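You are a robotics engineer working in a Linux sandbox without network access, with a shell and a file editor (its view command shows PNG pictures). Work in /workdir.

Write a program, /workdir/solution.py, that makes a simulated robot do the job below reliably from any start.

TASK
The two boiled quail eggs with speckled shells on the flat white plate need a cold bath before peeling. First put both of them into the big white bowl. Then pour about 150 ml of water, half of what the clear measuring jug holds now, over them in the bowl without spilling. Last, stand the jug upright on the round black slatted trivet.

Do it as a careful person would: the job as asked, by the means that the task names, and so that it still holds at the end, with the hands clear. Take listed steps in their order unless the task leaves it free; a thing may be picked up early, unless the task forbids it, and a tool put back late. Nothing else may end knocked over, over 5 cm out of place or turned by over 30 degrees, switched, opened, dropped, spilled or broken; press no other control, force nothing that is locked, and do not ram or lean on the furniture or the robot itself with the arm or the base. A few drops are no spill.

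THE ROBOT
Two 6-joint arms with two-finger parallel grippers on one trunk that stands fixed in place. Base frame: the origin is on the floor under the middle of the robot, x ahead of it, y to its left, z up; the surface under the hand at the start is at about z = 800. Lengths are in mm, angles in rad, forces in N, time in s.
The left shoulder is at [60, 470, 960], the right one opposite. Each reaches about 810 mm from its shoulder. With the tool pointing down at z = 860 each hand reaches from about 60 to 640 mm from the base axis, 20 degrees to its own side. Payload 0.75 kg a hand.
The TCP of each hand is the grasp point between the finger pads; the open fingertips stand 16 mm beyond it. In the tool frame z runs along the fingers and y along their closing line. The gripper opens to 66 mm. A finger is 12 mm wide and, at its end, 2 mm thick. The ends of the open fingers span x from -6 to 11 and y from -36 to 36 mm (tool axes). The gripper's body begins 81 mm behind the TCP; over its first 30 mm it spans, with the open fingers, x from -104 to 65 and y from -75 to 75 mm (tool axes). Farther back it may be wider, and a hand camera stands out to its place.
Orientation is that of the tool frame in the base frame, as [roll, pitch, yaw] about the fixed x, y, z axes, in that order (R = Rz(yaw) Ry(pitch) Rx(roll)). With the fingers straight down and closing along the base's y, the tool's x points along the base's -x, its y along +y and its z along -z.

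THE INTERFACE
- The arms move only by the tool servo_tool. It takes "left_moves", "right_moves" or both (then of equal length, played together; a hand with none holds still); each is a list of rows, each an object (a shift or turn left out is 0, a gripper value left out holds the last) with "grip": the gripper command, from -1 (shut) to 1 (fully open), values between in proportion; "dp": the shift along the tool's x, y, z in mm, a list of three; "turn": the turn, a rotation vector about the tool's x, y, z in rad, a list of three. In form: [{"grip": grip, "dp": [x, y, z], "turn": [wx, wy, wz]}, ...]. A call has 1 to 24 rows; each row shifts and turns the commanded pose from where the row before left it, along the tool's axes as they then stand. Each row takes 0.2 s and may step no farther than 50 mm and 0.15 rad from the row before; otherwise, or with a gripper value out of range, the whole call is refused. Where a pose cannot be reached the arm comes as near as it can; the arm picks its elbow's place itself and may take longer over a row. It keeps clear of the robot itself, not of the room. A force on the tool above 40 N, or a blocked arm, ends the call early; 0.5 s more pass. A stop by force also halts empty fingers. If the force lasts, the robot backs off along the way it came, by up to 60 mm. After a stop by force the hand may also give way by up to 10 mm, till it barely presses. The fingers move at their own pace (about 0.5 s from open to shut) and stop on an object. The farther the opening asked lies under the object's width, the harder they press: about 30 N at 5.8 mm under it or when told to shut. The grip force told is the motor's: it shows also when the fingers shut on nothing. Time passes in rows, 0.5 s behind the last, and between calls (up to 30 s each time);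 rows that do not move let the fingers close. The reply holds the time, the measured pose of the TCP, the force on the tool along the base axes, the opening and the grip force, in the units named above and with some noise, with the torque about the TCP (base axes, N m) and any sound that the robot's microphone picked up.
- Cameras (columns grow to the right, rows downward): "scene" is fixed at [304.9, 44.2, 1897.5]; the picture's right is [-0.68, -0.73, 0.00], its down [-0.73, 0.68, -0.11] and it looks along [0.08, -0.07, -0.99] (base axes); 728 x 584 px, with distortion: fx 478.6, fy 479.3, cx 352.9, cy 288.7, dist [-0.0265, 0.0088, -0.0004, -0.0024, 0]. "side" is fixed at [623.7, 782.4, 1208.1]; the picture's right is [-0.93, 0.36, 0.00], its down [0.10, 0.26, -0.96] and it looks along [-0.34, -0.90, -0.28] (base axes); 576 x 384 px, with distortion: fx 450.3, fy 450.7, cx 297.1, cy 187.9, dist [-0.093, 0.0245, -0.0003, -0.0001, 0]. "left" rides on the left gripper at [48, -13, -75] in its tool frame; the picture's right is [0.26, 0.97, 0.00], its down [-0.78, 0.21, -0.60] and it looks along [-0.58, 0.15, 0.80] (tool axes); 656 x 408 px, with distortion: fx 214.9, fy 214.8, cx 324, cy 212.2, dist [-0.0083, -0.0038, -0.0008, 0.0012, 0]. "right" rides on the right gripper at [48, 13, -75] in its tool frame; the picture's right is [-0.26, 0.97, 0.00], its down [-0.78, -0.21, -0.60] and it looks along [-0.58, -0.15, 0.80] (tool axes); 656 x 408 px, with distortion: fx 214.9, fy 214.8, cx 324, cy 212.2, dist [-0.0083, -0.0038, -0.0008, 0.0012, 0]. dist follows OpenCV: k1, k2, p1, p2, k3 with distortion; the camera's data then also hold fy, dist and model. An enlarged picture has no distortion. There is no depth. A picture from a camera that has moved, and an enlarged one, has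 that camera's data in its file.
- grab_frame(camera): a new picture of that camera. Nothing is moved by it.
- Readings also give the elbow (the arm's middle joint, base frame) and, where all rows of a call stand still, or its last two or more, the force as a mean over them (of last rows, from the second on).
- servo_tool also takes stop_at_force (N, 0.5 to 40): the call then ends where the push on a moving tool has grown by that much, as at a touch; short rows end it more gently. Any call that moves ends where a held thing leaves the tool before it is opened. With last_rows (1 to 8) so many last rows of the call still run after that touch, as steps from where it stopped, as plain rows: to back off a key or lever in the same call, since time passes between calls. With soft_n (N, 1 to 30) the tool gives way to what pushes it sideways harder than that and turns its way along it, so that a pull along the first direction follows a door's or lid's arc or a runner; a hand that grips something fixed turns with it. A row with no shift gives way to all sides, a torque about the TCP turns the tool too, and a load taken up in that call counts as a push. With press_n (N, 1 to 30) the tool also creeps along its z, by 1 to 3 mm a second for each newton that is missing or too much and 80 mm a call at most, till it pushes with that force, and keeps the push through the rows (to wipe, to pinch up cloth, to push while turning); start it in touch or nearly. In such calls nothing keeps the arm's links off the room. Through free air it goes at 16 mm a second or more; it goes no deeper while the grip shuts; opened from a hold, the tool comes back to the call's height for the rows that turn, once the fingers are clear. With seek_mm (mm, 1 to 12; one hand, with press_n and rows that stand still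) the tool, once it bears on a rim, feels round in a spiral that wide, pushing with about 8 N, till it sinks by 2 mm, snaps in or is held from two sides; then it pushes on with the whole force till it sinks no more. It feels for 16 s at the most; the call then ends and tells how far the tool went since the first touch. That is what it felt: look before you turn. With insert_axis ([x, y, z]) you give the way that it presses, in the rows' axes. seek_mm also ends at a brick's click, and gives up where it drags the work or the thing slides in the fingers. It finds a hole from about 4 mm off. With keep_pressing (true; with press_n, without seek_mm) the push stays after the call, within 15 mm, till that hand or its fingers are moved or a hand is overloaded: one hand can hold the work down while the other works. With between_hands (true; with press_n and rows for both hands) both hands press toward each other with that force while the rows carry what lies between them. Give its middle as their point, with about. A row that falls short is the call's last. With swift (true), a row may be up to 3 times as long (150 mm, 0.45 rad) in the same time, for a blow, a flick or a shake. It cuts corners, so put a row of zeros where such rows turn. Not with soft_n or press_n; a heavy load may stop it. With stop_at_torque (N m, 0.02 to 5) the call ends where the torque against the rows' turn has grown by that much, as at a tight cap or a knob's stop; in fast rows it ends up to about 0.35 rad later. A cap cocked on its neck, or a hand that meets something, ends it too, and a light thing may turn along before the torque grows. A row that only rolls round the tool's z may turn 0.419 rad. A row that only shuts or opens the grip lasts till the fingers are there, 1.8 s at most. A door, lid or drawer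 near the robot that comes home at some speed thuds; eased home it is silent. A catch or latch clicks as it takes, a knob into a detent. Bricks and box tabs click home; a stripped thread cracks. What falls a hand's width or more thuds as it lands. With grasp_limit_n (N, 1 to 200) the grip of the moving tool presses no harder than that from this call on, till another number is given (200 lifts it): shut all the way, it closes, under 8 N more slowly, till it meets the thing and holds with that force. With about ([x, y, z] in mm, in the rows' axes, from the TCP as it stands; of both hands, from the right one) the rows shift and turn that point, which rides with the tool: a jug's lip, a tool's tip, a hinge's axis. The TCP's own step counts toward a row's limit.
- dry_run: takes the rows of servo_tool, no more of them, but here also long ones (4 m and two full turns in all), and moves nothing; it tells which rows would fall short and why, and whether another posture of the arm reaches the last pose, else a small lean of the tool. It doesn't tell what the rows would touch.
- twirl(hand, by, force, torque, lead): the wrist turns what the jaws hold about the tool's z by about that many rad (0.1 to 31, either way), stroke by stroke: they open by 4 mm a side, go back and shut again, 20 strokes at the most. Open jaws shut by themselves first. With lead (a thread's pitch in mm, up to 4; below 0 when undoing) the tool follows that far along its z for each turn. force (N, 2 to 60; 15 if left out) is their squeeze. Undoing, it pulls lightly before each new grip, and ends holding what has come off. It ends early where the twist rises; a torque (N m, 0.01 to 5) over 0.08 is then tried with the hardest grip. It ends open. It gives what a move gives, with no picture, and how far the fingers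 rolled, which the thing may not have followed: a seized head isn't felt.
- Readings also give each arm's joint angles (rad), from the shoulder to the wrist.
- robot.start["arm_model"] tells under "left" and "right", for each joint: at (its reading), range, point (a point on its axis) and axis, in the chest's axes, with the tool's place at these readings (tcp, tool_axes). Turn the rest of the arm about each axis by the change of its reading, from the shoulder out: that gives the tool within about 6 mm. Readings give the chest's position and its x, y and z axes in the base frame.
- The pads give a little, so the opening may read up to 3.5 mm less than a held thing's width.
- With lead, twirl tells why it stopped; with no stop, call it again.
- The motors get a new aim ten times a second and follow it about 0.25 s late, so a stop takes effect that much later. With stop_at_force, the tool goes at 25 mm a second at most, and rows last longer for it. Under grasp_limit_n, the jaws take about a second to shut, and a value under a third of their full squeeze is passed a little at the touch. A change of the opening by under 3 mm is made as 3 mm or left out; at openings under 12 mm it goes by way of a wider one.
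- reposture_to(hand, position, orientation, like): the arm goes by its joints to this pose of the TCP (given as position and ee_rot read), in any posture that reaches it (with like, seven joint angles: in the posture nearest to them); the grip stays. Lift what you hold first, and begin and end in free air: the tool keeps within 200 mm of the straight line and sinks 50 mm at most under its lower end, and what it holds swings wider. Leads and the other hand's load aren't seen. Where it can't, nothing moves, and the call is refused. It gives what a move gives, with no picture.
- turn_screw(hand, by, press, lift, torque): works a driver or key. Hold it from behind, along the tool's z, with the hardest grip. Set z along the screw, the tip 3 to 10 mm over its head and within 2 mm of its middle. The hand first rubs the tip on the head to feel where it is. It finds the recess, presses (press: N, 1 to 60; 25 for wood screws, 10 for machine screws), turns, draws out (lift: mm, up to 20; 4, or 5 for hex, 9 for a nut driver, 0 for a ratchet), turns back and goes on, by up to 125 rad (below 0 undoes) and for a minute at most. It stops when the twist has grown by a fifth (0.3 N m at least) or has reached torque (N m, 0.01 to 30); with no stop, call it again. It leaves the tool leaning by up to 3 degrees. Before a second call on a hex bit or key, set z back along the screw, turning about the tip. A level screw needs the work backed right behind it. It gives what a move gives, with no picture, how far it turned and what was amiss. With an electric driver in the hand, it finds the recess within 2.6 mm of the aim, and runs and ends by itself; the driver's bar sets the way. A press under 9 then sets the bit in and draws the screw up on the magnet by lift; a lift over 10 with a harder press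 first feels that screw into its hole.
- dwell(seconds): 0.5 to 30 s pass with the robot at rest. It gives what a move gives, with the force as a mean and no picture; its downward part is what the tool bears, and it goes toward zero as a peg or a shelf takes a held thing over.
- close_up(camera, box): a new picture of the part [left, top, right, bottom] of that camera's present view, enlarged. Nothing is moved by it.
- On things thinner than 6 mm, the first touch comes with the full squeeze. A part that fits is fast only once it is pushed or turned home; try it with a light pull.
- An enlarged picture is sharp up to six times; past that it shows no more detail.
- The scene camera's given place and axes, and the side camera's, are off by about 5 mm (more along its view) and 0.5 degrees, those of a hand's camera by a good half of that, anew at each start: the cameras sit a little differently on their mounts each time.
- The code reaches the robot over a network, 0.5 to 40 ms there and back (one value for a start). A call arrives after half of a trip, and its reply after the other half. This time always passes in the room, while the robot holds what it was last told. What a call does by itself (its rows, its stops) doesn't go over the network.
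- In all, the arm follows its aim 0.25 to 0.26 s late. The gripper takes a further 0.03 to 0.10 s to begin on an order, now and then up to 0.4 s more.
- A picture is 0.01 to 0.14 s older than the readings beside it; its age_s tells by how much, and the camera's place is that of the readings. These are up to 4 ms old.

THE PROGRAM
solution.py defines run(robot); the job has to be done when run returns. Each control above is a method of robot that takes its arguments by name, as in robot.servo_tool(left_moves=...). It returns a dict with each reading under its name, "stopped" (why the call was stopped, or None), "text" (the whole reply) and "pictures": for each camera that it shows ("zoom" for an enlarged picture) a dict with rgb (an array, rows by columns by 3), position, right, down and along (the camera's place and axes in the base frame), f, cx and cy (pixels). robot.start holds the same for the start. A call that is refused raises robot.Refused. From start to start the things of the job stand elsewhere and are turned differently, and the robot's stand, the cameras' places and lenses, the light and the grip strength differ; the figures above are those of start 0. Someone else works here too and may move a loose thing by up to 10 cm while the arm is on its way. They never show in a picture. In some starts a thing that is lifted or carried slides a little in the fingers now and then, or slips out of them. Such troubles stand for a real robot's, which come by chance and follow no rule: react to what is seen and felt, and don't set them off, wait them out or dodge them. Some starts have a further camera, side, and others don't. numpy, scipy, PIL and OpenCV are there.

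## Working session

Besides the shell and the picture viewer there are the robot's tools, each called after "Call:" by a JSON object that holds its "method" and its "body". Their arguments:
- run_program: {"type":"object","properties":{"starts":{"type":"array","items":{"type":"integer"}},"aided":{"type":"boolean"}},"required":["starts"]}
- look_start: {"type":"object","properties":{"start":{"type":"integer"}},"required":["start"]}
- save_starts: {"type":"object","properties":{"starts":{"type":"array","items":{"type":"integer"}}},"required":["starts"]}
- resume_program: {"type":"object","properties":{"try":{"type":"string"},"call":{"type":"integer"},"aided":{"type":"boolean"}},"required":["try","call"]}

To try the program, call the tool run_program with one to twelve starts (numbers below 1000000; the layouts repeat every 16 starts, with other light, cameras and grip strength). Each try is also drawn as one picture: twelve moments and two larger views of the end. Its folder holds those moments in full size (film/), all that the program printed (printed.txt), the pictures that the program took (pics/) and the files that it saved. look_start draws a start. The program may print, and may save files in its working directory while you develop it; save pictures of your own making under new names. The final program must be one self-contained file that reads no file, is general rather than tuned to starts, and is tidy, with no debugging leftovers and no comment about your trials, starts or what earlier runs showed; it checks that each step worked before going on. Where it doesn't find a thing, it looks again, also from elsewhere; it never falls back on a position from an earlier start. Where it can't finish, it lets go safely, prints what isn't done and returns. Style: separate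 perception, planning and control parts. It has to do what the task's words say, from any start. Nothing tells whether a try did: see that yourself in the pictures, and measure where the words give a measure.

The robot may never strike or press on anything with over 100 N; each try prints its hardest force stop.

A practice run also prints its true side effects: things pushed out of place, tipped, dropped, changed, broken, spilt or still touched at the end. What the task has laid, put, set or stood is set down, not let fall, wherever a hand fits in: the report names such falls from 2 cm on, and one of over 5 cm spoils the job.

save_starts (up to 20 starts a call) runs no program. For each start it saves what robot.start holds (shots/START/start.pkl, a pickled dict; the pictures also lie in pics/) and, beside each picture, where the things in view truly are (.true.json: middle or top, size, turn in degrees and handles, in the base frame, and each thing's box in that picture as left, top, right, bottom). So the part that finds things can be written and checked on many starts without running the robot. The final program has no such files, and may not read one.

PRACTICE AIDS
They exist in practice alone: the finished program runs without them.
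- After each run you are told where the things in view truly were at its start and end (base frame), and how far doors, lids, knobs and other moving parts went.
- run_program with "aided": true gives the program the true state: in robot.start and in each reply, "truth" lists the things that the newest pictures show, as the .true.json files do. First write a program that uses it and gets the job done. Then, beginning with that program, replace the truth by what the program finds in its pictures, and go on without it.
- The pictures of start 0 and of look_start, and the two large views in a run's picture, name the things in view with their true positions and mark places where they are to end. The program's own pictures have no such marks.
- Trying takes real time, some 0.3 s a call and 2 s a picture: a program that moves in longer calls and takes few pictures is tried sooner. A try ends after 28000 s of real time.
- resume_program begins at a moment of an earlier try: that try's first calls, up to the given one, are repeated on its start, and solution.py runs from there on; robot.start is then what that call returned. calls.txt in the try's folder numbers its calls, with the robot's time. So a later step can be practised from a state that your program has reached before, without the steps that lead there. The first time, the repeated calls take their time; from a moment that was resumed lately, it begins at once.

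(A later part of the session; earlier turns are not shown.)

```bash
cd /workdir/dev; cat src/30_planning.py
```

```text
# ---------------------------------------------------------------------------------------------
# Planning
# ---------------------------------------------------------------------------------------------

def wrist_of(poses):
    return poses[..., :3, 3] - HAND_LENGTH * poses[..., :3, 2]


def joints_for(hand, poses):
    """Joint angles for each pose, elbow up and wrist bent forward; out of reach the arm is straight."""
    wrist = wrist_of(poses) - SHOULDERS[hand]
    reach = np.linalg.norm(wrist, axis=-1)

    def corner(a, b, opposite):
        return np.arccos(np.clip((a * a + b * b - opposite * opposite) / (2 * a * b), -1, 1))

    waist = bearing(wrist)
    shoulder = np.arccos(wrist[..., 2] / reach) - corner(UPPER_ARM, reach, FOREARM) - ELBOW_BEND
    elbow = np.pi - corner(UPPER_ARM, FOREARM, reach) + ELBOW_BEND
    forearm = rot('z', waist) @ rot('y', shoulder + elbow - np.pi / 2)
    m = np.swapaxes(forearm, -1, -2) @ poses[..., :3, :3] @ rot('y', -np.pi / 2)
    return np.stack([waist, shoulder, elbow, np.arctan2(m[..., 1, 0], -m[..., 2, 0]),
                     np.arccos(np.clip(m[..., 0, 0], -1, 1)), np.arctan2(m[..., 0, 1], m[..., 0, 2])], -1)


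def within_reach(hand, frame, reach=FULL_REACH):
    """The pose, drawn toward the shoulder if the wrist would be farther from it than `reach`."""
    wrist = wrist_of(frame) - SHOULDERS[hand]
    return shifted(frame, wrist * min(0.0, reach / np.linalg.norm(wrist) - 1))


def elbow_for(hand, joints):
    lean = joints[..., 1:2] + ELBOW_BEND
    return SHOULDERS[hand] + UPPER_ARM * (np.sin(lean) * direction(joints[..., 0]) + np.cos(lean) * UP)


def pose_for(hand, joints):
    forearm = rot('z', joints[0]) @ rot('y', joints[1] + joints[2] - np.pi / 2)
    axes = forearm @ rot('x', joints[3]) @ rot('y', joints[4]) @ rot('x', joints[5]) @ rot('y', np.pi / 2)
    return pose(elbow_for(hand, joints) + FOREARM * forearm[:, 0] + HAND_LENGTH * axes[:, 2], axes)


def arm_balls(hand, poses):
    """Centres and radii of balls that cover the wrist, the forearm and the upper arm."""
    wrist, elbow = wrist_of(poses), elbow_for(hand, joints_for(hand, poses))
    chains = [(poses[:, :3, 3] - 125 * poses[:, :3, 2], wrist, 3), (wrist, elbow, 7), (elbow, SHOULDERS[hand], 6)]
    centres = np.stack([a + t * (b - a) for a, b, n in chains for t in np.arange(n) / n], 1)
    return centres, np.full(centres.shape[1], 34.0)


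def hand_points(hand, opening):
    """Points on the gripper's surface in the tool frame."""
    side = 1 if hand == 'right' else -1
    grid = itertools.product
    rail = [*grid((-20, 0, 20), np.linspace(-75, 75, 9), [-81]), *grid((-32, 32), np.linspace(-75, 75, 9), (-92, -104))]
    camera = [(x, 13 * side + y, z) for (x, z), y in grid([(44, -84), (58, -71), (66, -84), (52, -96)], (-12, 12))]
    mount = [(x, y, z) for (x, z), y in grid([(-97, -100), (-104, -124), (-78, -108), (-58, -116), (-64, -142)], (-22, 0, 22))]
    return np.vstack([finger_points(opening, -1), finger_points(opening, 1), rail, camera, mount])


def jug_points():
    """Points on the jug's surface in its own frame."""
    rings = [circle(h * UP, np.interp(h, [0, JUG_HEIGHT], [JUG_BASE_RADIUS, JUG_RADIUS]), 16)
             for h in np.linspace(0, JUG_HEIGHT, 6)]
    handle = list(itertools.product([-HANDLE_RADIUS - 5], (-11, 11), (35, 60, 85, 110, 130)))
    return np.vstack([*rings, handle, LIP])


def post(radius, top):
    return [(0, top), (radius, top), (radius + 1, COUNTER)]


def obstacles(world, with_jug=True):
    """The round things that stand about, each as its axis and its profile."""
    things = [(world.bowl, BOWL_PROFILE), (world.plate, PLATE_PROFILE)]
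    things += [(cup, post(CUP_RADIUS + 1, CUP_RIM + 2)) for cup in world.cups]
    if with_jug and world.jug is not None:
        things.append((world.jug[:3, 3], post(JUG_RADIUS + SPOUT_LENGTH, world.jug[2, 3] + JUG_HEIGHT)))
        things.append((world.jug[:3, 3] - 82 * world.jug[:3, 0], post(22, world.jug[2, 3] + JUG_HEIGHT - 8)))
    return [thing for thing in things if thing[0] is not None]


def gap_to(points, things):
    """For each point, the distance to the nearest of the things; below zero inside one."""
    gap = np.full(points.shape[:-1], np.inf)
    for axis, profile in things:
        corners = np.array(profile, float)
        radius = span(points, axis)
        near = (radius < corners[-1, 0] + 80) & (points[..., 2] < corners[:, 1].max() + 80)
        flat = np.stack([radius[near], points[..., 2][near]], -1)[:, None]
        start, edge = corners[:-1], np.diff(corners, axis=0)
        along = np.clip(((flat - start) * edge).sum(-1) / (edge * edge).sum(-1), 0, 1)
        distance = np.linalg.norm(flat - start - along[..., None] * edge, axis=-1).min(-1)
        inside = flat[:, 0, 1] < np.interp(flat[:, 0, 0], *corners.T, right=-np.inf)
        gap[near] = np.minimum(gap[near], np.where(inside, -distance, distance))
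    return gap


def clearance(hand, poses, carried, things):
    """The least distance of the arm, and of points `carried` in its tool frame, from the things and the robot."""
    points = transform(poses, carried)
    balls, radii = arm_balls(hand, poses)
    stand = np.maximum(points[..., 0] - STAND_FRONT, points[..., 2] - STAND_TOP)
    bases = [(shoulder, post(85, 1010)) for shoulder in SHOULDERS.values()]
    bases.append((park_pose(OTHER_HAND[hand])[:3, 3], post(125, 1400)))
    upper_arm = np.linalg.norm(points[:, :, None] - balls[:, None, -6:], axis=-1) - 45
    return min(gap_to(points, things + bases).min(), (gap_to(balls, things) - radii).min(), stand.min(), upper_arm.min())


def strain(hand, poses):
    """0 for a way on which the arm is at ease, more near its limits, infinite past them."""
    poses = np.asarray(poses)
    joints = joints_for(hand, poses)
    reach = np.linalg.norm(wrist_of(poses) - SHOULDERS[hand], axis=-1)
    margins = [(592 - reach.max()) / 40, (1.17 - joints[:, 1].max()) / 0.1, (2.95 - joints[:, 2].max()) / 0.25,
               (joints[:, 4].min() - 0.2) / 0.3, (2.12 - joints[:, 4].max()) / 0.15,
               (2.95 - abs(joints[:, [3, 5]]).max()) / 0.3, (2.4 - abs(joints[:, 0]).max()) / 0.3]
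    if len(poses) > 1 and abs(np.diff(joints, axis=0)).max() > 1.5:
        return np.inf
    return sum(shortfall(margin) for margin in margins)


def overload(hand, poses, payload, weight, strength):
    """Cost of raising the shoulder, along a way, against more than its strength; `payload` is in the tool frame."""
    poses = np.asarray(poses)
    joints = joints_for(hand, poses)
    places = (elbow_for(hand, joints), wrist_of(poses), poses[:, :3, 3], transform(poses, payload)[:, 0])
    levers = [((place - SHOULDERS[hand]) * direction(joints[:, 0])).sum(-1) / 1000 for place in places]
    excess = np.maximum(np.dot((*ARM_WEIGHTS, weight), levers) - strength, 0)
    return 30 * np.maximum(-np.diff(joints[:, 1]), 0) @ excess[1:]


def shortfall(margin):
    return np.inf if margin < 0 else (1 - min(margin, 1)) ** 2


def way_cost(hand, poses, carried, things, least=6.0):
    cost = strain(hand, poses)
    if np.isfinite(cost):
        cost += 2 * shortfall((clearance(hand, np.asarray(poses), carried, things) - least) / 22)
    return cost


def cheapest(options):
    """The (cost, choice) pairs that can be done, the best first."""
    return sorted((option for option in options if np.isfinite(option[0])), key=lambda option: option[0])


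def park_pose(hand):
    """Folded back over the robot's stand, out of the overhead camera's way."""
    waist = 1.66 if hand == 'right' else -1.66
    return pose(at_height(SHOULDERS[hand] + 290 * direction(waist), 1130), pointing_down(waist))


def lookout_poses(hand):
    """Poses from which a hand's camera overlooks its side of the counter."""
    headings = np.array([0.3, 0.75, 1.2]) * (1 if hand == 'right' else -1)
    return [pose(at_height(SHOULDERS[hand] + 380 * direction(heading), 1100), pointing_down(heading, 0.1)) for heading in headings]


def joint_way(hand, start, goal, carried, things):
    """Poses of an even move of all joints, arched upward as far as the things below need; or None."""
    first, last = joints_for(hand, np.array([start, goal]))
    least = min(25, clearance(hand, np.array([start, goal]), carried, things) - 1)
    count = int(max(abs(last - first) / (0.07, 0.07, 0.07, 0.12, 0.1, 0.12))) + 3
    for arch in (0.0, 0.15, 0.3, 0.5):
        poses = [pose_for(hand, first + t * (last - first) - np.sin(np.pi * t) * arch * np.eye(6)[1])
                 for t in np.linspace(0, 1, count)[1:]]
        if clearance(hand, np.array(poses), carried, things) >= least:
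            return poses
    return None


EGG_IN_TOOL = np.array([2.0, 0.0, 8.5])
EGG_OPENING, EGG_RELEASE, EGG_SQUEEZE = 44.0, 38.0, 5.0
EGG_CARRY_HEIGHT = 950.0


def egg_pose(centre, heading, pitch, spin=0.0):
    axes = pointing_down(heading, pitch) @ rot('z', spin)
    return pose(centre - axes @ EGG_IN_TOOL, axes)


def over(frame, height):
    return shifted(frame, (height - frame[2, 3]) * UP)


def look_from(hand, low, rim):
    """The pose, above `low` or nearer to a dish, from which the hand's camera takes in the dish's rim."""
    place = at_height(nearer_to(low[:3, 3], rim, 50), max(EGG_CARRY_HEIGHT, rim[2] + 115))
    return within_reach(hand, pose(place, low[:3, :3]), EASY_REACH + 8)


def egg_way_cost(world, hand, low, opening, others):
    """Cost of going straight down to a pose at which the fingertips are just above what an egg lies on."""
    if not np.isfinite(strain(hand, [low])):
        return np.inf
    high = within_reach(hand, over(low, EGG_CARRY_HEIGHT), EASY_REACH)
    poses, points = np.array([high, *line(high, low, 40)]), hand_points(hand, opening)
    tips = points[:, 2] > -1
    cost = way_cost(hand, poses, points[~tips], obstacles(world), least=7)
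    gap = gap_to(transform(low, points[tips]), obstacles(world)).min()
    nearest = gap_to(transform(low, points), [(egg.centre, post(16, egg.centre[2] + 12)) for egg in others]).min()
    return cost + 2 * shortfall((gap + 6) / 10) + 2 * shortfall((nearest + 3) / 14)


def egg_pick_options(world, hand, egg):
    """Ways to pinch an egg across its width, as (heading, pitch)."""
    others = [other for other in world.eggs if other is not egg]
    options = []
    for flip, skew, pitch in itertools.product((0, np.pi), (0, -0.3, 0.3, -0.6, 0.6), (0, -0.25, 0.25, 0.38, 0.5)):
        heading = egg.yaw + flip + skew
        low = egg_pose(egg.centre, heading, pitch)
        cost = egg_way_cost(world, hand, low, EGG_OPENING, others) + 0.6 * world.doubt(hand, low)
        options.append((cost + 3 * skew ** 2 + 2 * abs(pitch), (heading, pitch)))
    return cheapest(options)


def egg_place_options(world, hand):
    """Poses at which a held egg lies on the bowl's floor, beside the middle and clear of an egg already there.

    A bowl at the edge of the reach calls for a finer search, with the hand spun and the egg just above the floor.
    """
    others = [egg for egg in world.eggs if world.in_bowl(egg)]
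    middle = at_height(world.bowl, BOWL_FLOOR + EGG_WIDTH / 2)
    outward = bearing(middle - SHOULDERS[hand])

    def option(side, radius, turn, pitch, spin, gap):
        spot = middle + radius * direction(outward + side) + gap * UP
        low = egg_pose(spot, outward + turn, pitch, spin)
        cost = 2 * shortfall((min((span(spot, egg.centre) for egg in others), default=np.inf) - 28) / 16)
        cost += egg_way_cost(world, hand, low, EGG_RELEASE, others) if np.isfinite(cost) else 0
        return cost + 0.3 * abs(turn) + pitch + 0.2 * abs(np.cos(side)) + 0.3 * abs(spin) + gap / 10, low

    plain = itertools.product(angles(8), [23], (0, -0.5, 0.5), (0, 0.25, 0.45, 0.6), [0], [0])
    fine = itertools.product(angles(12), (20, 32), [0], (0.15, 0.25, 0.35, 0.45, 0.55), (0, -0.7, 0.7), (0, 7))
    options = cheapest(itertools.starmap(option, plain))
    return options if options and options[0][0] < 1.5 else cheapest([*options, *itertools.starmap(option, fine)])


def relay_spots(world):
    """Where an egg can lie on the way, as (price, centre): on the plate or, if need be, on the counter beside it."""
    beside = [spot for gap in (48, 85) for spot in circle(at_height(world.plate, COUNTER + EGG_WIDTH / 2), PLATE_RADIUS + gap, 24)]
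    back = (world.bowl[0] + world.plate[0]) / 2 + 60
    return ([(0.0, spot) for spot in circle(at_height(world.plate, PLATE_FLOOR + EGG_WIDTH / 2), 42, 12)]
            + [(2.0, spot) for spot in beside if spot[0] < back and world.is_free(spot, 40)])


def egg_relay_options(world, hand):
    """Poses at which a hand can lay an egg down so that the other hand can take it to the bowl."""
    other = OTHER_HAND[hand]
    options = []
    for place_cost, _ in egg_place_options(world, other)[:1]:
        for price, spot in relay_spots(world):
            yaw = bearing(spot - SHOULDERS[other])
            for pick_cost, _ in egg_pick_options(world, other, Egg(spot, yaw))[:1]:
                for low in (egg_pose(spot, heading, 0.0) for heading in (yaw, yaw + np.pi)):
                    cost = egg_way_cost(world, hand, low, EGG_RELEASE, world.eggs)
                    options.append((price + place_cost + pick_cost + cost, low))
    return cheapest(options)


@dataclass
class EggMove:
    """Which hand takes which egg how and, if it can't reach the bowl, where it leaves the egg for the other hand."""
    hand: str
    egg: Egg
    heading: float
    pitch: float
    relay: np.ndarray = None


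def plan_egg(world, relay_price=2.5):
    """The easiest next move of an egg toward the bowl; or None."""
    picks = [(cost, EggMove(hand, egg, *pick)) for hand in SHOULDERS for egg in world.eggs if not world.in_bowl(egg)
             for cost, pick in egg_pick_options(world, hand, egg)[:1]]
    places = {hand: egg_place_options(world, hand)[:1] for hand in SHOULDERS}
    options = cheapest((cost + more, move) for cost, move in picks for more, _ in places[move.hand])
    if not options or options[0][0] > relay_price:
        for cost, move in picks:
            rest = replace(world, eggs=[egg for egg in world.eggs if egg is not move.egg])
            options += [(cost + more + relay_price, replace(move, relay=low)) for more, low in egg_relay_options(rest, move.hand)[:1]]
    return cheapest(options)[0][1] if options else None


@dataclass(frozen=True)
class HandleGrasp:
    """A pinch across the thickness of the jug's handle, from one side and slantwise from above."""
    hand: str
    side: int
    pitch: float
    skew: float = 0.0
    flip: bool = True

    OPENING = 28.0

    def in_jug(self, sag=0.0):
        """The tool's pose in the jug's frame, when the jug has sagged by `sag` toward its spout."""
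        axes = pointing_down(self.side * np.pi / 2 + self.skew, self.pitch) @ rot('z', np.pi * self.flip)
        return pose(np.array([-HANDLE_RADIUS, 0, PINCH_HEIGHT]) - 2 * axes[:, 2], rot('y', -sag) @ axes)

    def approach(self, jug):
        """The poses above the jug, at the start of the last stretch, and at the pinch."""
        pinch = jug @ self.in_jug()
        ready = shifted(pinch, -62 * pinch[:3, 2])
        return [shifted(ready, (50 if self.flip else 90) * UP), ready, pinch]

    def viewpoint(self, world):
        """Where to look at the jug from; a camera under the fingers needs a little more distance, if there is room."""
        above = self.approach(world.jug)[0]
        away = 55 * UP - 70 * direction(bearing(above[:3, 2]))
        for share in () if self.flip else (1.0, 0.6):
            way = line(above, shifted(above, share * away))
            if way_cost(self.hand, way, hand_points(self.hand, self.OPENING), obstacles(world)) < 1.5:
                return way[-1]
        return above

    def price(self):
        return abs(self.pitch - 0.98) * 3 + abs(self.skew) * 6

    def effort(self, poses, filling, strength):
        """Cost to the shoulder of taking the jug through the poses."""
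        middle = transform(np.linalg.inv(self.in_jug(SAG)), 45 * UP)
        return overload(self.hand, poses, middle, JUG_WEIGHT[filling], strength)

    def load(self, sag):
        """Points of the gripper and of the jug in it, in the tool frame."""
        return np.vstack([hand_points(self.hand, HANDLE_THICKNESS), transform(np.linalg.inv(self.in_jug(sag)), jug_points())])


SAG = 0.09
CARRY_HEIGHT = 935.0
DRY_TILT, STEEPEST_TILT, POURED_PER_RAD = 0.9, 1.36, 1000.0
HANDLE_GRASPS = [HandleGrasp(*choice) for choice in
                 itertools.product(SHOULDERS, (-1, 1), (0.87, 0.96, 1.08), (0.0, -0.12, 0.12), (False, True))]


def pouring_pose(target, heading, tilt):
    """The jug's pose at a tilt, with its lip just short of the target and its wall clear of the bowl's rim."""
    slope = tilt + 0.14
    height = BOWL_RIM + 36 * np.cos(tilt) ** 0.5 + min(146 * np.cos(slope), 100 / np.tan(slope))
    axes = rot('z', heading) @ rot('y', tilt)
    return pose(at_height(target - 20 * direction(heading), height) - axes @ LIP, axes)


def swing(hand, start, goal, long_way=False):
    """Poses that carry a jug upright from `start` to `goal`; it rises early and sinks late."""
    shoulder = SHOULDERS[hand]
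    a, b = wrist_of(start) - shoulder, wrist_of(goal) - shoulder
    waist = wrap(bearing(b) - bearing(a))
    change = goal[:3, :3] @ start[:3, :3].T
    spin = wrap(bearing(change[:, 0]) - waist)
    spin = waist + spin - long_way * np.sign(spin) * 2 * np.pi
    rest = rotation_vector(start[:3, :3].T @ rot('z', -spin) @ goal[:3, :3])
    count = int(max(np.linalg.norm(b - a) / 25, abs(spin) / 0.12)) + 2
    poses = []
    for t in np.linspace(0, 1, count):
        axes = rot('z', t * spin) @ start[:3, :3] @ rotation(t * rest)
        rise = t ** 4 if b[2] < a[2] else 1 - (1 - t) ** 4
        radius = (1 - t) * np.hypot(*a[:2]) + t * np.hypot(*b[:2])
        wrist = shoulder + radius * direction(bearing(a) + t * waist) + (a[2] + rise * (b[2] - a[2])) * UP
        poses.append(pose(wrist + HAND_LENGTH * axes[:, 2], axes))
    return poses


def carry_way(world, grasp, start, goal):
    """The better way round for a held jug, as (cost, poses)."""
    things, load = obstacles(world, with_jug=False), grasp.load(SAG)
    for long_way in (False, True):
        poses = swing(grasp.hand, start, goal, long_way)
        cost = way_cost(grasp.hand, poses, load, things, least=10)
        if np.isfinite(cost):
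            return 0.3 * cost + 0.01 * len(poses), poses
    return np.inf, None


def lifted(grasp, jug, height=CARRY_HEIGHT):
    return shifted(jug, (height - jug[2, 3]) * UP) @ grasp.in_jug(SAG)


def rest_cost(world, grasp, jug, height, taking):
    """Cost of taking the jug from a pose, or leaving it there, by way of a height straight above it."""
    above, ready, pinch = grasp.approach(jug)
    away = above if taking else shifted(ready, 40 * UP)
    empty = [away, *line(away, ready, 45), *line(ready, pinch, 20)]
    loaded = [pinch, *line(pinch, lifted(grasp, jug, height), 45)]
    if not np.isfinite(strain(grasp.hand, empty + loaded)):
        return np.inf
    things = obstacles(world, with_jug=False)
    return max(way_cost(grasp.hand, empty, hand_points(grasp.hand, grasp.OPENING), things),
               way_cost(grasp.hand, loaded, grasp.load(0), things))


def pour_options(world, grasp, eye, strength):
    """Headings from which the jug can be tipped over the bowl while the water stays in view of `eye`."""
    things, load, held = obstacles(world, with_jug=False), grasp.load(SAG), grasp.in_jug(SAG)
    shore = circle(at_height(world.bowl, BOWL_FLOOR + 15), 70, 24)
    options = []
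    for heading in angles(24):
        poses = np.array([pouring_pose(world.bowl, heading, tilt) @ held for tilt in np.linspace(0, 1.35, 10)])
        cost = way_cost(grasp.hand, poses, load, things, least=8)
        if np.isfinite(cost):
            balls, radii = arm_balls(grasp.hand, poses[-2:-1])
            gripper = transform(poses[-2], hand_points(grasp.hand, HANDLE_THICKNESS))
            seen = in_sight(eye, shore, np.vstack([balls[0], gripper]), np.r_[radii, np.full(len(gripper), 14.0)])
            cost += grasp.effort(poses, 'full', strength) + grasp.effort(poses[::-1], 'half', strength)
            options.append((cost + 3 * shortfall((seen.mean() - 0.35) / 0.55), heading))
    return cheapest(options)


def in_sight(eye, points, centres, radii):
    """Which of the points are not hidden from the eye by any of the balls."""
    rays = points - eye
    rays /= np.linalg.norm(rays, axis=-1, keepdims=True)
    return (np.linalg.norm(np.cross((centres - eye)[None], rays[:, None]), axis=-1) > radii).all(1)


def trivet_options(world, grasp):
    """Poses on the trivet at which the jug can be left, each with the height to come in at."""
    inward = direction(bearing(SHOULDERS[grasp.hand] - world.trivet))
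    options = []
    for yaw, offset in itertools.product(angles(36), (0.0, 16.0)):
        jug = pose(world.trivet + offset * inward, rot('z', yaw))
        if np.isfinite(strain(grasp.hand, [jug @ grasp.in_jug()])):
            for height, price in ((CARRY_HEIGHT, 0.0), (TRIVET_TOP + 55, 0.1)):
                options.append((rest_cost(world, grasp, jug, height, False) + price + offset / 25, (jug, height)))
    return cheapest(options)


def stopping_places(world):
    """Where the jug can be stood down on the way: where it is, and on the free counter between there and the bowl."""
    here = world.jug[:3, 3]
    turns = bearing(here - world.bowl) + np.array([-0.2, 0.0, 0.2])
    beside = at_height(world.bowl, COUNTER) + (BOWL_RADIUS + JUG_RADIUS + 28) * direction(turns)
    return [here] + [place for place in beside
                     if 30 < span(place, here) < 160 and place[0] < here[0] + 20 and world.is_free(place, JUG_RADIUS)]


@dataclass
class Leg:
    """One spell of holding the jug: how it is held, the heading to pour at (or None) and where it is left."""
    grasp: HandleGrasp
    heading: float
    rest: np.ndarray
    height: float


class JugPlanner:
    """Finds the way to pour and to bring the jug to the trivet.

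    Where no one grasp serves for all of it, the jug is turned and stood down on the way for a new grasp.
    Each search gives (cost, leg), and `full` tells whether the water is still to be poured.
    """
    NONE, STOP_PRICE = (np.inf, None), 2.2

    def __init__(self, world, eye, strength):
        self.world, self.strength = world, strength
        self.stops = [pose(place, rot('z', yaw)) for place in stopping_places(world) for yaw in angles(24)]
        self.pours = cache(lambda grasp: pour_options(world, grasp, eye, strength)[:8])
        self.trivet_rests = cache(lambda grasp: trivet_options(world, grasp))
        self.after_stop = cache(lambda stop, full: self.take(self.stops[stop], full, self.to_trivet, 8.0)[0])

    def plan(self, full):
        """The next leg for a jug that stands."""
        return self.with_stop_if_need_be(self.take(self.world.jug, full, self.to_trivet, np.inf),
                                         lambda bound: self.take(self.world.jug, full, self.to_stop, bound))

    def plan_on(self, grasp, start, full):
        """The rest of the leg for a jug that is held."""
        return self.with_stop_if_need_be(self.to_trivet(grasp, start, full, np.inf),
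                                         lambda bound: self.to_stop(grasp, start, full, bound))

    def with_stop_if_need_be(self, direct, search):
        return direct if direct[0] < self.STOP_PRICE + 1 else min(direct, search(direct[0]), key=lambda found: found[0])

    def take(self, jug, full, onward, bound):
        best = self.NONE
        for cost, grasp in cheapest((rest_cost(self.world, grasp, jug, CARRY_HEIGHT, True) + grasp.price(), grasp)
                                    for grasp in HANDLE_GRASPS):
            pinch, top = jug @ grasp.in_jug(), lifted(grasp, jug)
            cost += self.effort(grasp, line(pinch, top), full) + 1.2 * self.world.doubt(grasp.hand, pinch)
            if cost < bound - 0.3:
                more, leg = onward(grasp, top, full, bound - cost)
                if cost + more < bound:
                    best, bound = (cost + more, leg), cost + more
        return best

    def to_trivet(self, grasp, start, full, bound):
        return self.route(grasp, start, full, full, self.trivet_rests(grasp), bound)

    def to_stop(self, grasp, start, full, bound):
        best = self.NONE
        costs = cheapest((rest_cost(self.world, grasp, stop, CARRY_HEIGHT, False) + self.STOP_PRICE
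                          + span(stop[:3, 3], self.world.jug[:3, 3]) / 200, index) for index, stop in enumerate(self.stops))
        for pour in (True, False) if full else (False,):
            if not pour or self.pours(grasp):
                rests = cheapest((cost + self.after_stop(index, full and not pour), (self.stops[index], CARRY_HEIGHT))
                                 for cost, index in costs if cost < bound - 0.5)
                best = min(best, self.route(grasp, start, full, pour, rests, bound), key=lambda found: found[0])
                bound = min(bound, best[0])
        return best

    def route(self, grasp, start, full, pour, rests, bound):
        """The best way under `bound` from the tool pose `start`, by a pour if asked, to one of the rests."""
        best = self.NONE
        if not rests or rests[0][0] >= bound:
            return best
        for cost, heading in self.pours(grasp) if pour else [(0.0, None)]:
            via = start
            if pour and cost + rests[0][0] < bound:
                via = pouring_pose(self.world.bowl, heading, 0.0) @ grasp.in_jug(SAG)
                cost += self.carrying(grasp, start, via, full)
            for price, (rest, height) in rests[:30]:
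                if cost + price >= bound - 0.2:
                    break
                total = cost + price + self.carrying(grasp, via, lifted(grasp, rest, height), full and not pour)
                if total < bound:
                    best, bound = (total, Leg(grasp, heading, rest, height)), total
        return best

    def carrying(self, grasp, start, goal, full):
        cost, poses = carry_way(self.world, grasp, start, goal)
        return cost + self.effort(grasp, poses, full) if poses else cost

    def effort(self, grasp, poses, full):
        return grasp.effort(poses, 'full' if full else 'half', self.strength)
```

```bash
cd /workdir/dev; sed -n 1,300p src/40_control.py
```

```text
# ---------------------------------------------------------------------------------------------
# Control
# ---------------------------------------------------------------------------------------------

class Trouble(Exception):
    """A step did not go as planned; the robot has to look again before it goes on."""


class Camera:
    """Takes pictures and finds the things of the job in them."""

    def __init__(self, robot, name, put_right=lambda view: view):
        self.robot, self.name, self.put_right = robot, name, put_right
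        self.view = View(robot.start['pictures'][name])

    def look(self):
        self.view = self.put_right(View(self.robot.grab_frame(camera=self.name)['pictures'][self.name]))
        return self.view

    def zoom(self, centre, radius):
        box = self.view.box_around(circle(centre, radius, 16))
        return self.put_right(View(self.robot.close_up(camera=self.name, box=box)['pictures']['zoom']))

    def trivet(self, last_seen):
        guesses = itertools.chain([] if last_seen is None else [last_seen], trivet_guesses(self.view))
        found = (fit_trivet(self.zoom(guess, 125), guess) for guess in guesses)
        return next((trivet for trivet in found if trivet is not None), None)

    def jug(self, trivet):
        for guess in jug_guesses(self.view):
            if trivet is not None and span(guess, trivet) < TRIVET_RADIUS:
                guess = level_with(self.view, guess, TRIVET_TOP + JUG_HEIGHT)
            jug = fit_jug(self.zoom(guess, 115), guess)
            if jug is not None:
                return jug
        return None

    def eggs(self, world):
        """The eggs in the bowl, on the plate and, if some are still missing, on the counter nearby."""
        eggs = []
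        for dish, floor, radius in ((world.bowl, BOWL_FLOOR, 70), (world.plate, PLATE_FLOOR, 88)):
            if dish is not None:
                middle = at_height(dish, floor + EGG_WIDTH / 2)
                eggs += find_eggs(self.zoom(middle, 110), middle, radius)
        if len(eggs) < EGG_COUNT and world.plate is not None:
            for guess in loose_egg_guesses(self.view, world.plate):
                if gap_to(guess[None], obstacles(world))[0] > -25:
                    eggs += find_eggs(self.zoom(guess, 80), guess, 25)[:1]
        return eggs[:EGG_COUNT]

    def fill_in(self, world, before, with_eggs):
        """Adds to the world what it still lacks and a new picture shows; tells whether it is complete."""
        view = self.look()
        if world.bowl is None:
            world.bowl = find_white_disc(view, BOWL_RADIUS, BOWL_RIM)
        if world.plate is None:
            world.plate = find_white_disc(view, PLATE_RADIUS, PLATE_RIM)
        if world.trivet is None:
            world.trivet = self.trivet(before.trivet)
        if world.jug is None:
            world.jug = self.jug(world.trivet)
        if not world.cups:
            world.cups = [cup for cup in find_cups(view) if world.jug is None or span(cup, world.jug[:3, 3]) > 80]
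        if with_eggs and len(world.eggs) < EGG_COUNT:
            world.eggs += [egg for egg in self.eggs(world) if all(span(egg.centre, known.centre) > 22 for known in world.eggs)]
        return world.is_laid_out() and (not with_eggs or len(world.eggs) >= EGG_COUNT)


class Arm:
    """One arm.

    Goals are true poses; `error` (from the hand's camera) and `lag` (from the readings) turn them into commands.
    While the fingers are shut, `taken_at` is the pose at which they took hold; `grasp` is how they hold the jug.
    """

    def __init__(self, robot, hand):
        self.robot, self.hand = robot, hand
        self.camera = Camera(robot, hand, self.put_right)
        self.note(robot.start)
        self.command = self.reading
        self.error, self.lag = np.zeros(6), np.zeros(6)
        self.taken_at, self.grasp, self.stalls = None, None, 0

    def note(self, reply):
        axes = Rotation.from_euler('xyz', reply[self.hand + '_ee_rot']).as_matrix()
        self.reading = pose(reply[self.hand + '_position'], axes)
        self.opening = reply[self.hand + '_grip_width']

    @property
    def pose(self):
        """Where the tool is believed to be."""
        return plus(self.reading, self.error)

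    @property
    def tcp(self):
        return self.pose[:3, 3]

    @property
    def jug(self):
        """Where a jug that is held is believed to be."""
        return self.pose @ np.linalg.inv(self.grasp.in_jug(SAG))

    def put_right(self, view):
        """A picture of the hand's camera with the fingers blanked out, and from where the hand is believed to be."""
        for side in (-1, 1):
            view.hide(transform(self.reading, finger_points(self.opening, side)[:-4]))
        view.move(self.pose @ np.linalg.inv(self.reading))
        return view

    def correct(self, motion):
        """Takes over an error that the hand's last picture has shown."""
        self.error = difference(motion @ self.pose, self.reading)
        self.camera.view.move(motion)

    def sight_dish(self, centre, radius):
        """Corrects the hand by a look at a dish; tells whether the dish was there."""
        motion = sight_dish(self.camera.look(), self.tcp, centre, radius)
        if motion is not None:
            self.correct(motion)
        return motion is not None

    def send(self, rows, **options):
        reply = self.robot.servo_tool(**{self.hand + '_moves': rows}, **options)
        self.note(reply)
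        if reply['stopped'] or 'out of reach' in reply['text']:
            self.command, self.lag = self.reading, np.zeros(6)
            self.stalls += self.holds_handle()
            raise Trouble(f'the {self.hand} arm ' + ('was stopped' if reply['stopped'] else 'has fallen short'))

    def follow(self, goals, step=40.0, turn=0.13):
        """Moves through the poses, at most `step` and `turn` a row."""
        commands = [self.command]
        for goal in goals:
            commands += line(commands[-1], within_reach(self.hand, plus(plus(goal, -self.error), self.lag)), step, turn)
        moves = [np.linalg.inv(a) @ b for a, b in zip(commands, commands[1:])]
        rows = [{'dp': move[:3, 3].tolist(), 'turn': rotation_vector(move[:3, :3]).tolist()} for move in moves]
        for first in range(0, len(rows), 24):
            self.send(rows[first:first + 24])
        self.command = commands[-1]

    def miss(self, goal):
        return difference(goal, self.pose)

    def take_up(self, goal, gain=0.8):
        """Adds to later commands what the soft joints have left the tool short of the goal."""
        limit = np.array([22, 22, 26, 0.09, 0.09, 0.09])
        self.lag = np.clip(self.lag + gain * self.miss(goal), -limit, limit)

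    def reach(self, goal, step=15.0, stages=1, tries=1):
        """Goes straight to the goal in stages, making up for the lag after each, and tries again while it is off."""
        length = np.linalg.norm(goal[:3, 3] - self.tcp)
        for stage in line(self.pose, goal, length / stages + 1e-3, np.inf)[:-1] + tries * [goal]:
            self.follow([stage], step, 0.07)
            off = np.linalg.norm(self.miss(stage)[:3])
            self.take_up(stage)
            if self.taken_at is None and self.lag[2] < -14:
                raise Trouble(f'something is in the way of the {self.hand} hand')
            if stage is goal and off < 2.5:
                break

    def rise(self, goal, step=20.0):
        """Goes up; the lag then lies the other way than on the way down."""
        self.lag = np.r_[max(self.lag[2], 8.0) * UP, 0, 0, 0]
        self.reach(goal, step)

    def rise_to(self, height):
        if self.tcp[2] < height - 18:
            self.rise(within_reach(self.hand, over(self.pose, height), EASY_REACH))

    def travel(self, goal, world, step=48.0):
        """Takes the hand through free air to a pose, from higher up if there is no way otherwise."""
        for height in (EGG_CARRY_HEIGHT, 1040, 1120):
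            self.rise_to(height)
            way = joint_way(self.hand, self.command, goal, hand_points(self.hand, self.opening + 10), obstacles(world))
            if way is not None:
                self.error, self.lag = np.zeros(6), np.zeros(6)
                return self.follow(way, step, 0.145)
        raise Trouble(f'the {self.hand} arm has no free way')

    def open_to(self, opening):
        self.taken_at = None
        self.send([{'grip': 2 * opening / FULL_OPENING - 1}])

    def close(self, force):
        self.taken_at = self.pose
        self.send([{'grip': -1.0}], grasp_limit_n=force)
        self.wait(0.5)

    def wait(self, seconds):
        self.note(self.robot.dwell(seconds=seconds))

    def holds_egg(self):
        return self.taken_at is not None and self.grasp is None and 18 < self.opening < 38

    def holds_handle(self):
        return self.taken_at is not None and self.grasp is not None and 5 < self.opening < 17


class Job:
    """Looks, takes the next step, and looks again, until all is done."""

    def __init__(self, robot):
        self.arms = {hand: Arm(robot, hand) for hand in SHOULDERS}
        self.overhead = Camera(robot, 'scene')
        self.world = World()
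        self.content = jug_content(USUAL_LEVEL)
        self.poured, self.blind_tilt = 0.0, DRY_TILT + 0.26
        self.troubles = Counter()

    @property
    def wanted(self):
        """Midway between the amount that the task names and half of what the jug was seen to hold."""
        return (PORTION + np.clip(self.content / 2, 0.85 * PORTION, 1.15 * PORTION)) / 2

    def eggs_are_in(self):
        return self.poured > 0 or sum(map(self.world.in_bowl, self.world.eggs)) >= EGG_COUNT

    def needs_water(self):
        return self.poured < self.wanted - 15

    def jug_is_on_trivet(self):
        world = self.world
        return world.jug is not None and world.trivet is not None and span(world.jug[:3, 3], world.trivet) < 32

    def undone(self):
        steps = {'the eggs are not both in the bowl': self.world.bowl is None or not self.eggs_are_in(),
                 'the water is not poured': self.needs_water(),
                 'the jug is not on the trivet': not self.jug_is_on_trivet()}
        return [step for step, is_open in steps.items() if is_open]

    def do(self):
        """Goes on until all is done, or until the same trouble keeps coming back."""
        for _ in range(16):
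            try:
                self.put_back()
                self.survey()
                if not self.undone():
                    break
                self.move_jug() if self.eggs_are_in() else self.move_egg()
            except Trouble as trouble:
                self.note(trouble)
            if max(self.troubles.values(), default=0) > 4:
                break
        with suppress(Trouble):
            self.put_back()
            self.park()

    def note(self, trouble):
        print(f'Looking again, because {trouble}.')
        self.troubles[str(trouble)] += 1

    @contextmanager
    def attempt(self, arm, frame):
        """Notes it if taking hold at a pose fails, so that the next plan prefers another."""
        try:
            yield
        except Trouble:
            self.world.failures.append((arm.hand, frame))
            raise

    def put_back(self):
        """Returns what a hand still holds to where it was taken."""
        for arm in self.arms.values():
            if arm.holds_egg():
                self.put_egg_back(arm)
            elif arm.holds_handle():
                self.put_jug_back(arm)

    # Looking

    def park(self):
        for arm in self.arms.values():
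            if np.linalg.norm(arm.reading[:3, 3] - park_pose(arm.hand)[:3, 3]) > 30:
                arm.travel(park_pose(arm.hand), self.world)

    def vantage_points(self, world):
        """The overhead camera, twice, and then each hand's camera from above the counter."""
        yield from 2 * [self.overhead]
        for arm in self.arms.values():
            arm.open_to(FULL_OPENING)
            for lookout in lookout_poses(arm.hand):
                arm.travel(lookout, world)
                if world.dish_near(arm.tcp):
                    arm.sight_dish(*world.dish_near(arm.tcp))
                yield arm.camera
            self.park()

    def survey(self):
        """Finds everything anew, with the hands out of the way."""
        self.park()
        world = World(failures=self.world.failures)
        for camera in self.vantage_points(world):
            if camera.fill_in(world, self.world, with_eggs=not self.poured):
                break
        self.world = world
        self.park()
        if not world.is_laid_out():
            raise Trouble('not everything could be found')
        if self.poured:
            self.measure_water()
```

```bash
cd /workdir/dev; sed -n 301,600p src/40_control.py
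```

```text
    def measure_water(self):
        water = water_in_bowl(self.overhead.zoom(self.world.bowl, 135), self.world.bowl)
        if water is None:
            raise Trouble('the bowl is not to be seen where it was')
        self.poured = water or self.poured

    def bowl_has_moved(self):
        """Sees from overhead whether the bowl stands elsewhere now, while a hand is busy, and notes where."""
        world = self.world
        bowl = find_white_disc(self.overhead.look(), BOWL_RADIUS, BOWL_RIM, near=world.bowl)
        if bowl is None or span(bowl, world.bowl) < 8:
            return False
        world.eggs = [Egg(egg.centre + world.in_bowl(egg) * (bowl - world.bowl), egg.yaw) for egg in world.eggs]
        world.bowl = bowl
        return True

    def trivet_has_moved(self):
        trivet = fit_trivet(self.overhead.zoom(self.world.trivet, 210), self.world.trivet, 120)
        if trivet is None or span(trivet, self.world.trivet) < 8:
            return False
        self.world.trivet = trivet
        return True

    def follow_up(self):
        return self.bowl_has_moved() | self.trivet_has_moved()

    # The eggs

    def move_egg(self):
        move = plan_egg(self.world)
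        if move is None:
            raise Trouble('no egg that is left can be found and reached')
        arm = self.arms[move.hand]
        with self.attempt(arm, egg_pose(move.egg.centre, move.heading, move.pitch)):
            self.pick_egg(arm, move.egg, move.heading, move.pitch)
        if move.relay is not None:
            return self.put_egg(arm, move.relay)
        for _ in range(3):
            places = egg_place_options(self.world, arm.hand)
            if not places:
                raise Trouble('the bowl is out of reach')
            try:
                return self.put_egg(arm, places[0][1])
            except Trouble as trouble:
                if not arm.holds_egg():
                    raise
                self.note(trouble)
                self.carry_egg(arm, look_from(arm.hand, arm.taken_at, self.world.plate))
                self.bowl_has_moved()

    def egg_seen(self, view, egg, within):
        eggs = [found for found in find_eggs(view, egg.centre, 45) if span(found.centre, egg.centre) < within]
        if not eggs:
            raise Trouble('the egg is no longer where it was')
        return min(eggs, key=lambda found: span(found.centre, egg.centre))

    def pick_egg(self, arm, egg, heading, pitch):
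        centre, radius = self.world.dish_near(egg.centre)
        arm.grasp = None
        arm.open_to(EGG_OPENING)
        arm.travel(look_from(arm.hand, egg_pose(egg.centre, heading, pitch), centre), self.world)
        if not arm.sight_dish(centre, radius):
            raise Trouble('the dish is not under the hand')
        if span(egg.centre, centre) > 80:
            arm.reach(over(egg_pose(egg.centre, heading, pitch), EGG_CARRY_HEIGHT), 30)
            arm.camera.look()
        egg = self.egg_seen(arm.camera.view, egg, 22)
        try:
            arm.reach(shifted(egg_pose(egg.centre, heading, pitch), 42 * UP), stages=2)
            low = egg_pose(self.egg_seen(arm.camera.look(), egg, 15).centre, heading, pitch)
            arm.reach(shifted(low, 24 * UP), 8, tries=2)
            arm.reach(low, 6, stages=2, tries=2)
            arm.close(EGG_SQUEEZE)
        finally:
            arm.rise_to(EGG_CARRY_HEIGHT)
        if not arm.holds_egg():
            raise Trouble('the egg is not in the fingers')

    def carry_egg(self, arm, goal):
        arm.travel(goal, self.world, 25)
        if not arm.holds_egg():
            raise Trouble('the egg has slipped out')

    def put_egg(self, arm, low):
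        """Carries the egg to a dish, makes sure of where that is, and lays the egg in it."""
        centre, radius = self.world.dish_near(low[:3, 3])
        self.carry_egg(arm, look_from(arm.hand, low, centre))
        if not arm.sight_dish(centre, radius):
            raise Trouble('the dish is not under the hand')
        arm.reach(over(low, centre[2] + 45), 15, stages=2)
        if self.bowl_has_moved():
            raise Trouble('the bowl has been moved')
        self.lay_egg(arm, low)

    def put_egg_back(self, arm):
        low = arm.taken_at
        self.carry_egg(arm, look_from(arm.hand, low, self.world.plate))
        arm.sight_dish(*self.world.dish_near(low[:3, 3]))
        self.lay_egg(arm, low)

    def lay_egg(self, arm, low):
        arm.reach(shifted(low, 20 * UP), 12, stages=3)
        arm.reach(shifted(low, 2 * UP), 6, stages=2, tries=2)
        arm.open_to(EGG_RELEASE)
        arm.rise_to(EGG_CARRY_HEIGHT)

    # The jug

    def planner(self):
        """A planner that asks less of the shoulders for each time that an arm has stalled with the jug."""
        strength = SHOULDER_STRENGTH - 0.6 * sum(arm.stalls for arm in self.arms.values())
        return JugPlanner(self.world, self.overhead.view.eye, strength)

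    def move_jug(self):
        """Takes the jug, pours if the plan says so, and stands it down again."""
        leg = self.planner().plan(self.needs_water())[1]
        if leg is None:
            raise Trouble('the jug cannot be reached or brought to its place')
        arm = self.arms[leg.grasp.hand]
        with self.attempt(arm, self.world.jug @ leg.grasp.in_jug()):
            self.take_jug(arm, leg.grasp)
            self.lift_jug(arm)
        for _ in range(4):
            try:
                if leg.heading is not None:
                    self.pour(arm, leg.heading)
                return self.stand_jug(arm, leg)
            except Trouble as trouble:
                if not arm.holds_handle():
                    raise
                self.note(trouble)
                self.hold_upright(arm)
                self.follow_up()
                leg = self.planner().plan_on(arm.grasp, arm.pose, self.needs_water())[1]
                if leg is None:
                    raise Trouble('the jug has to be taken in another way') from trouble

    def see_jug(self, arm, afresh):
        level = level_for(self.content - self.poured)
        found = sight_jug(arm.camera.look(), arm.tcp, self.world.jug, level, afresh)
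        if found is None:
            raise Trouble('the jug is not to be seen where it was')
        arm.correct(found[0])
        if np.linalg.norm(arm.error[:3]) > 36:
            raise Trouble('the jug has been moved')
        if not (afresh or self.poured):
            self.content = jug_content(found[1])

    def take_jug(self, arm, grasp):
        """Pinches the handle; fingers that shut too far have only its edge, and go in deeper."""
        above, ready, pinch = grasp.approach(self.world.jug)
        arm.grasp = grasp
        arm.open_to(grasp.OPENING)
        arm.travel(grasp.viewpoint(self.world), self.world)
        self.see_jug(arm, afresh=True)
        arm.reach(above, 25)
        try:
            arm.reach(ready, 20, tries=2)
            self.see_jug(arm, afresh=False)
            arm.reach(pinch, 8, stages=3, tries=2)
            arm.close(200)
            if arm.holds_handle() and arm.opening < HANDLE_THICKNESS - 0.5:
                arm.open_to(grasp.OPENING)
                arm.reach(shifted(pinch, 6 * pinch[:3, 2]), 4, tries=2)
                arm.close(200)
            if not arm.holds_handle():
                raise Trouble('the handle is not in the fingers')
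        except Trouble:
            self.let_go(arm, self.world.jug)
            raise

    def lift_jug(self, arm):
        jug = self.world.jug
        arm.lag = np.array([0, 0, 12.0, 0, 0, 0])
        arm.reach(lifted(arm.grasp, jug, jug[2, 3] + 35), 6)
        if not arm.holds_handle():
            self.let_go(arm, arm.jug)
            raise Trouble('the jug has slipped out')
        arm.reach(lifted(arm.grasp, jug), 15)

    def let_go(self, arm, jug):
        ready = arm.grasp.approach(jug)[1]
        arm.open_to(arm.grasp.OPENING)
        arm.lag = np.array([0, 0, 6.0, 0, 0, 0])
        arm.reach(ready, 10, stages=2)
        arm.reach(shifted(ready, 50 * UP), 25)

    def hold_upright(self, arm):
        arm.rise(lifted(arm.grasp, pose(arm.jug[:3, 3], rot('z', bearing(arm.jug[:3, 0])))), 12)

    def carry_jug(self, arm, goal):
        way = carry_way(self.world, arm.grasp, arm.pose, goal)[1] or swing(arm.hand, arm.pose, goal)
        arm.follow(eased(way, 16, 0.07))
        arm.take_up(goal)
        if not arm.holds_handle():
            raise Trouble('the jug has slipped out')

    def pour(self, arm, heading):
        """Tips the jug by small steps until the bowl shows the wanted amount."""
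        def tipped(start, end):
            tilts = np.linspace(start, end, int(abs(end - start) / 0.05) + 2)[1:]
            return [pouring_pose(self.world.bowl, heading, tilt) @ arm.grasp.in_jug(SAG) for tilt in tilts]

        self.carry_jug(arm, tipped(0, 0)[-1])
        self.measure_water()
        self.see_held_jug(arm)
        tilt, first = 0.0, DRY_TILT + self.poured / POURED_PER_RAD
        try:
            for goal in np.linspace(0, first, 4)[1:]:
                way, tilt = tipped(tilt, goal), goal
                arm.follow(way)
                arm.take_up(way[-1])
            for _ in range(60):
                before = self.poured
                self.measure_water()
                missing, rise = self.wanted - self.poured, self.poured - before
                if missing < 4:
                    break
                if tilt > (STEEPEST_TILT if self.poured else self.blind_tilt):
                    self.blind_tilt = min(tilt + 0.05, STEEPEST_TILT)
                    raise Trouble('the bowl is not seen to fill')
                if missing > 3 * rise:
                    step = np.clip(0.3 * missing / POURED_PER_RAD, 0.008, 0.025)
                    way, tilt = tipped(tilt, tilt + step), tilt + step
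                    arm.follow(way)
                arm.wait(1.8)
        finally:
            arm.lag[2] += 6
            arm.follow(tipped(tilt, 0))
        arm.take_up(tipped(0, 0)[-1])
        self.measure_water()
        if self.needs_water():
            raise Trouble('there is too little water in the bowl')

    def see_held_jug(self, arm):
        """Corrects the hand by where the overhead camera sees the rim of the jug in it."""
        rim = transform(arm.jug, JUG_HEIGHT * UP)[0]
        clearness, seen = find_rim(self.overhead.zoom(rim, 115), rim, 40)
        if clearness > 0.25:
            arm.error[:3] += seen - rim

    def stand_jug(self, arm, leg):
        """Carries the jug to its rest, makes sure that nothing has been moved there, and sets it down."""
        rest = leg.rest
        if self.follow_up():
            raise Trouble('something has been moved')
        self.carry_jug(arm, lifted(arm.grasp, rest, leg.height))
        arm.reach(lifted(arm.grasp, rest, rest[2, 3] + 45), 12, stages=2)
        if self.follow_up():
            raise Trouble('something has been moved')
        self.see_held_jug(arm)
        self.lower_jug(arm, rest)

    def put_jug_back(self, arm):
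        if span(arm.tcp, arm.taken_at[:3, 3]) > 30:
            self.hold_upright(arm)
            self.carry_jug(arm, lifted(arm.grasp, self.world.jug))
        self.lower_jug(arm, self.world.jug)

    def lower_jug(self, arm, rest):
        """Lowers the jug by small steps until the hand no longer follows, and lets go."""
        def gap():
            return arm.jug[2, 3] - rest[2, 3]

        sinking_lag = np.clip(arm.lag[2], -6.0, 0.0)
        if gap() > 32:
            arm.reach(lifted(arm.grasp, rest, rest[2, 3] + 32), 8, tries=3)
        arm.lag[2] = sinking_lag
        for height in np.arange(min(gap(), 32) - 4, -44, -4):
            goal = lifted(arm.grasp, rest, rest[2, 3] + height)
            arm.follow([goal], 2)
            if arm.miss(goal)[2] < -8 - max(0.0, gap() - 10):
                self.world.jug = rest
                return self.let_go(arm, arm.jug)
        raise Trouble('the jug has found nothing to stand on')


def run(robot):
    job = Job(robot)
    job.do()
    print('Not done: ' + '; '.join(job.undone()) if job.undone() else f'Done, with about {job.poured:.0f} ml in the bowl.')
```

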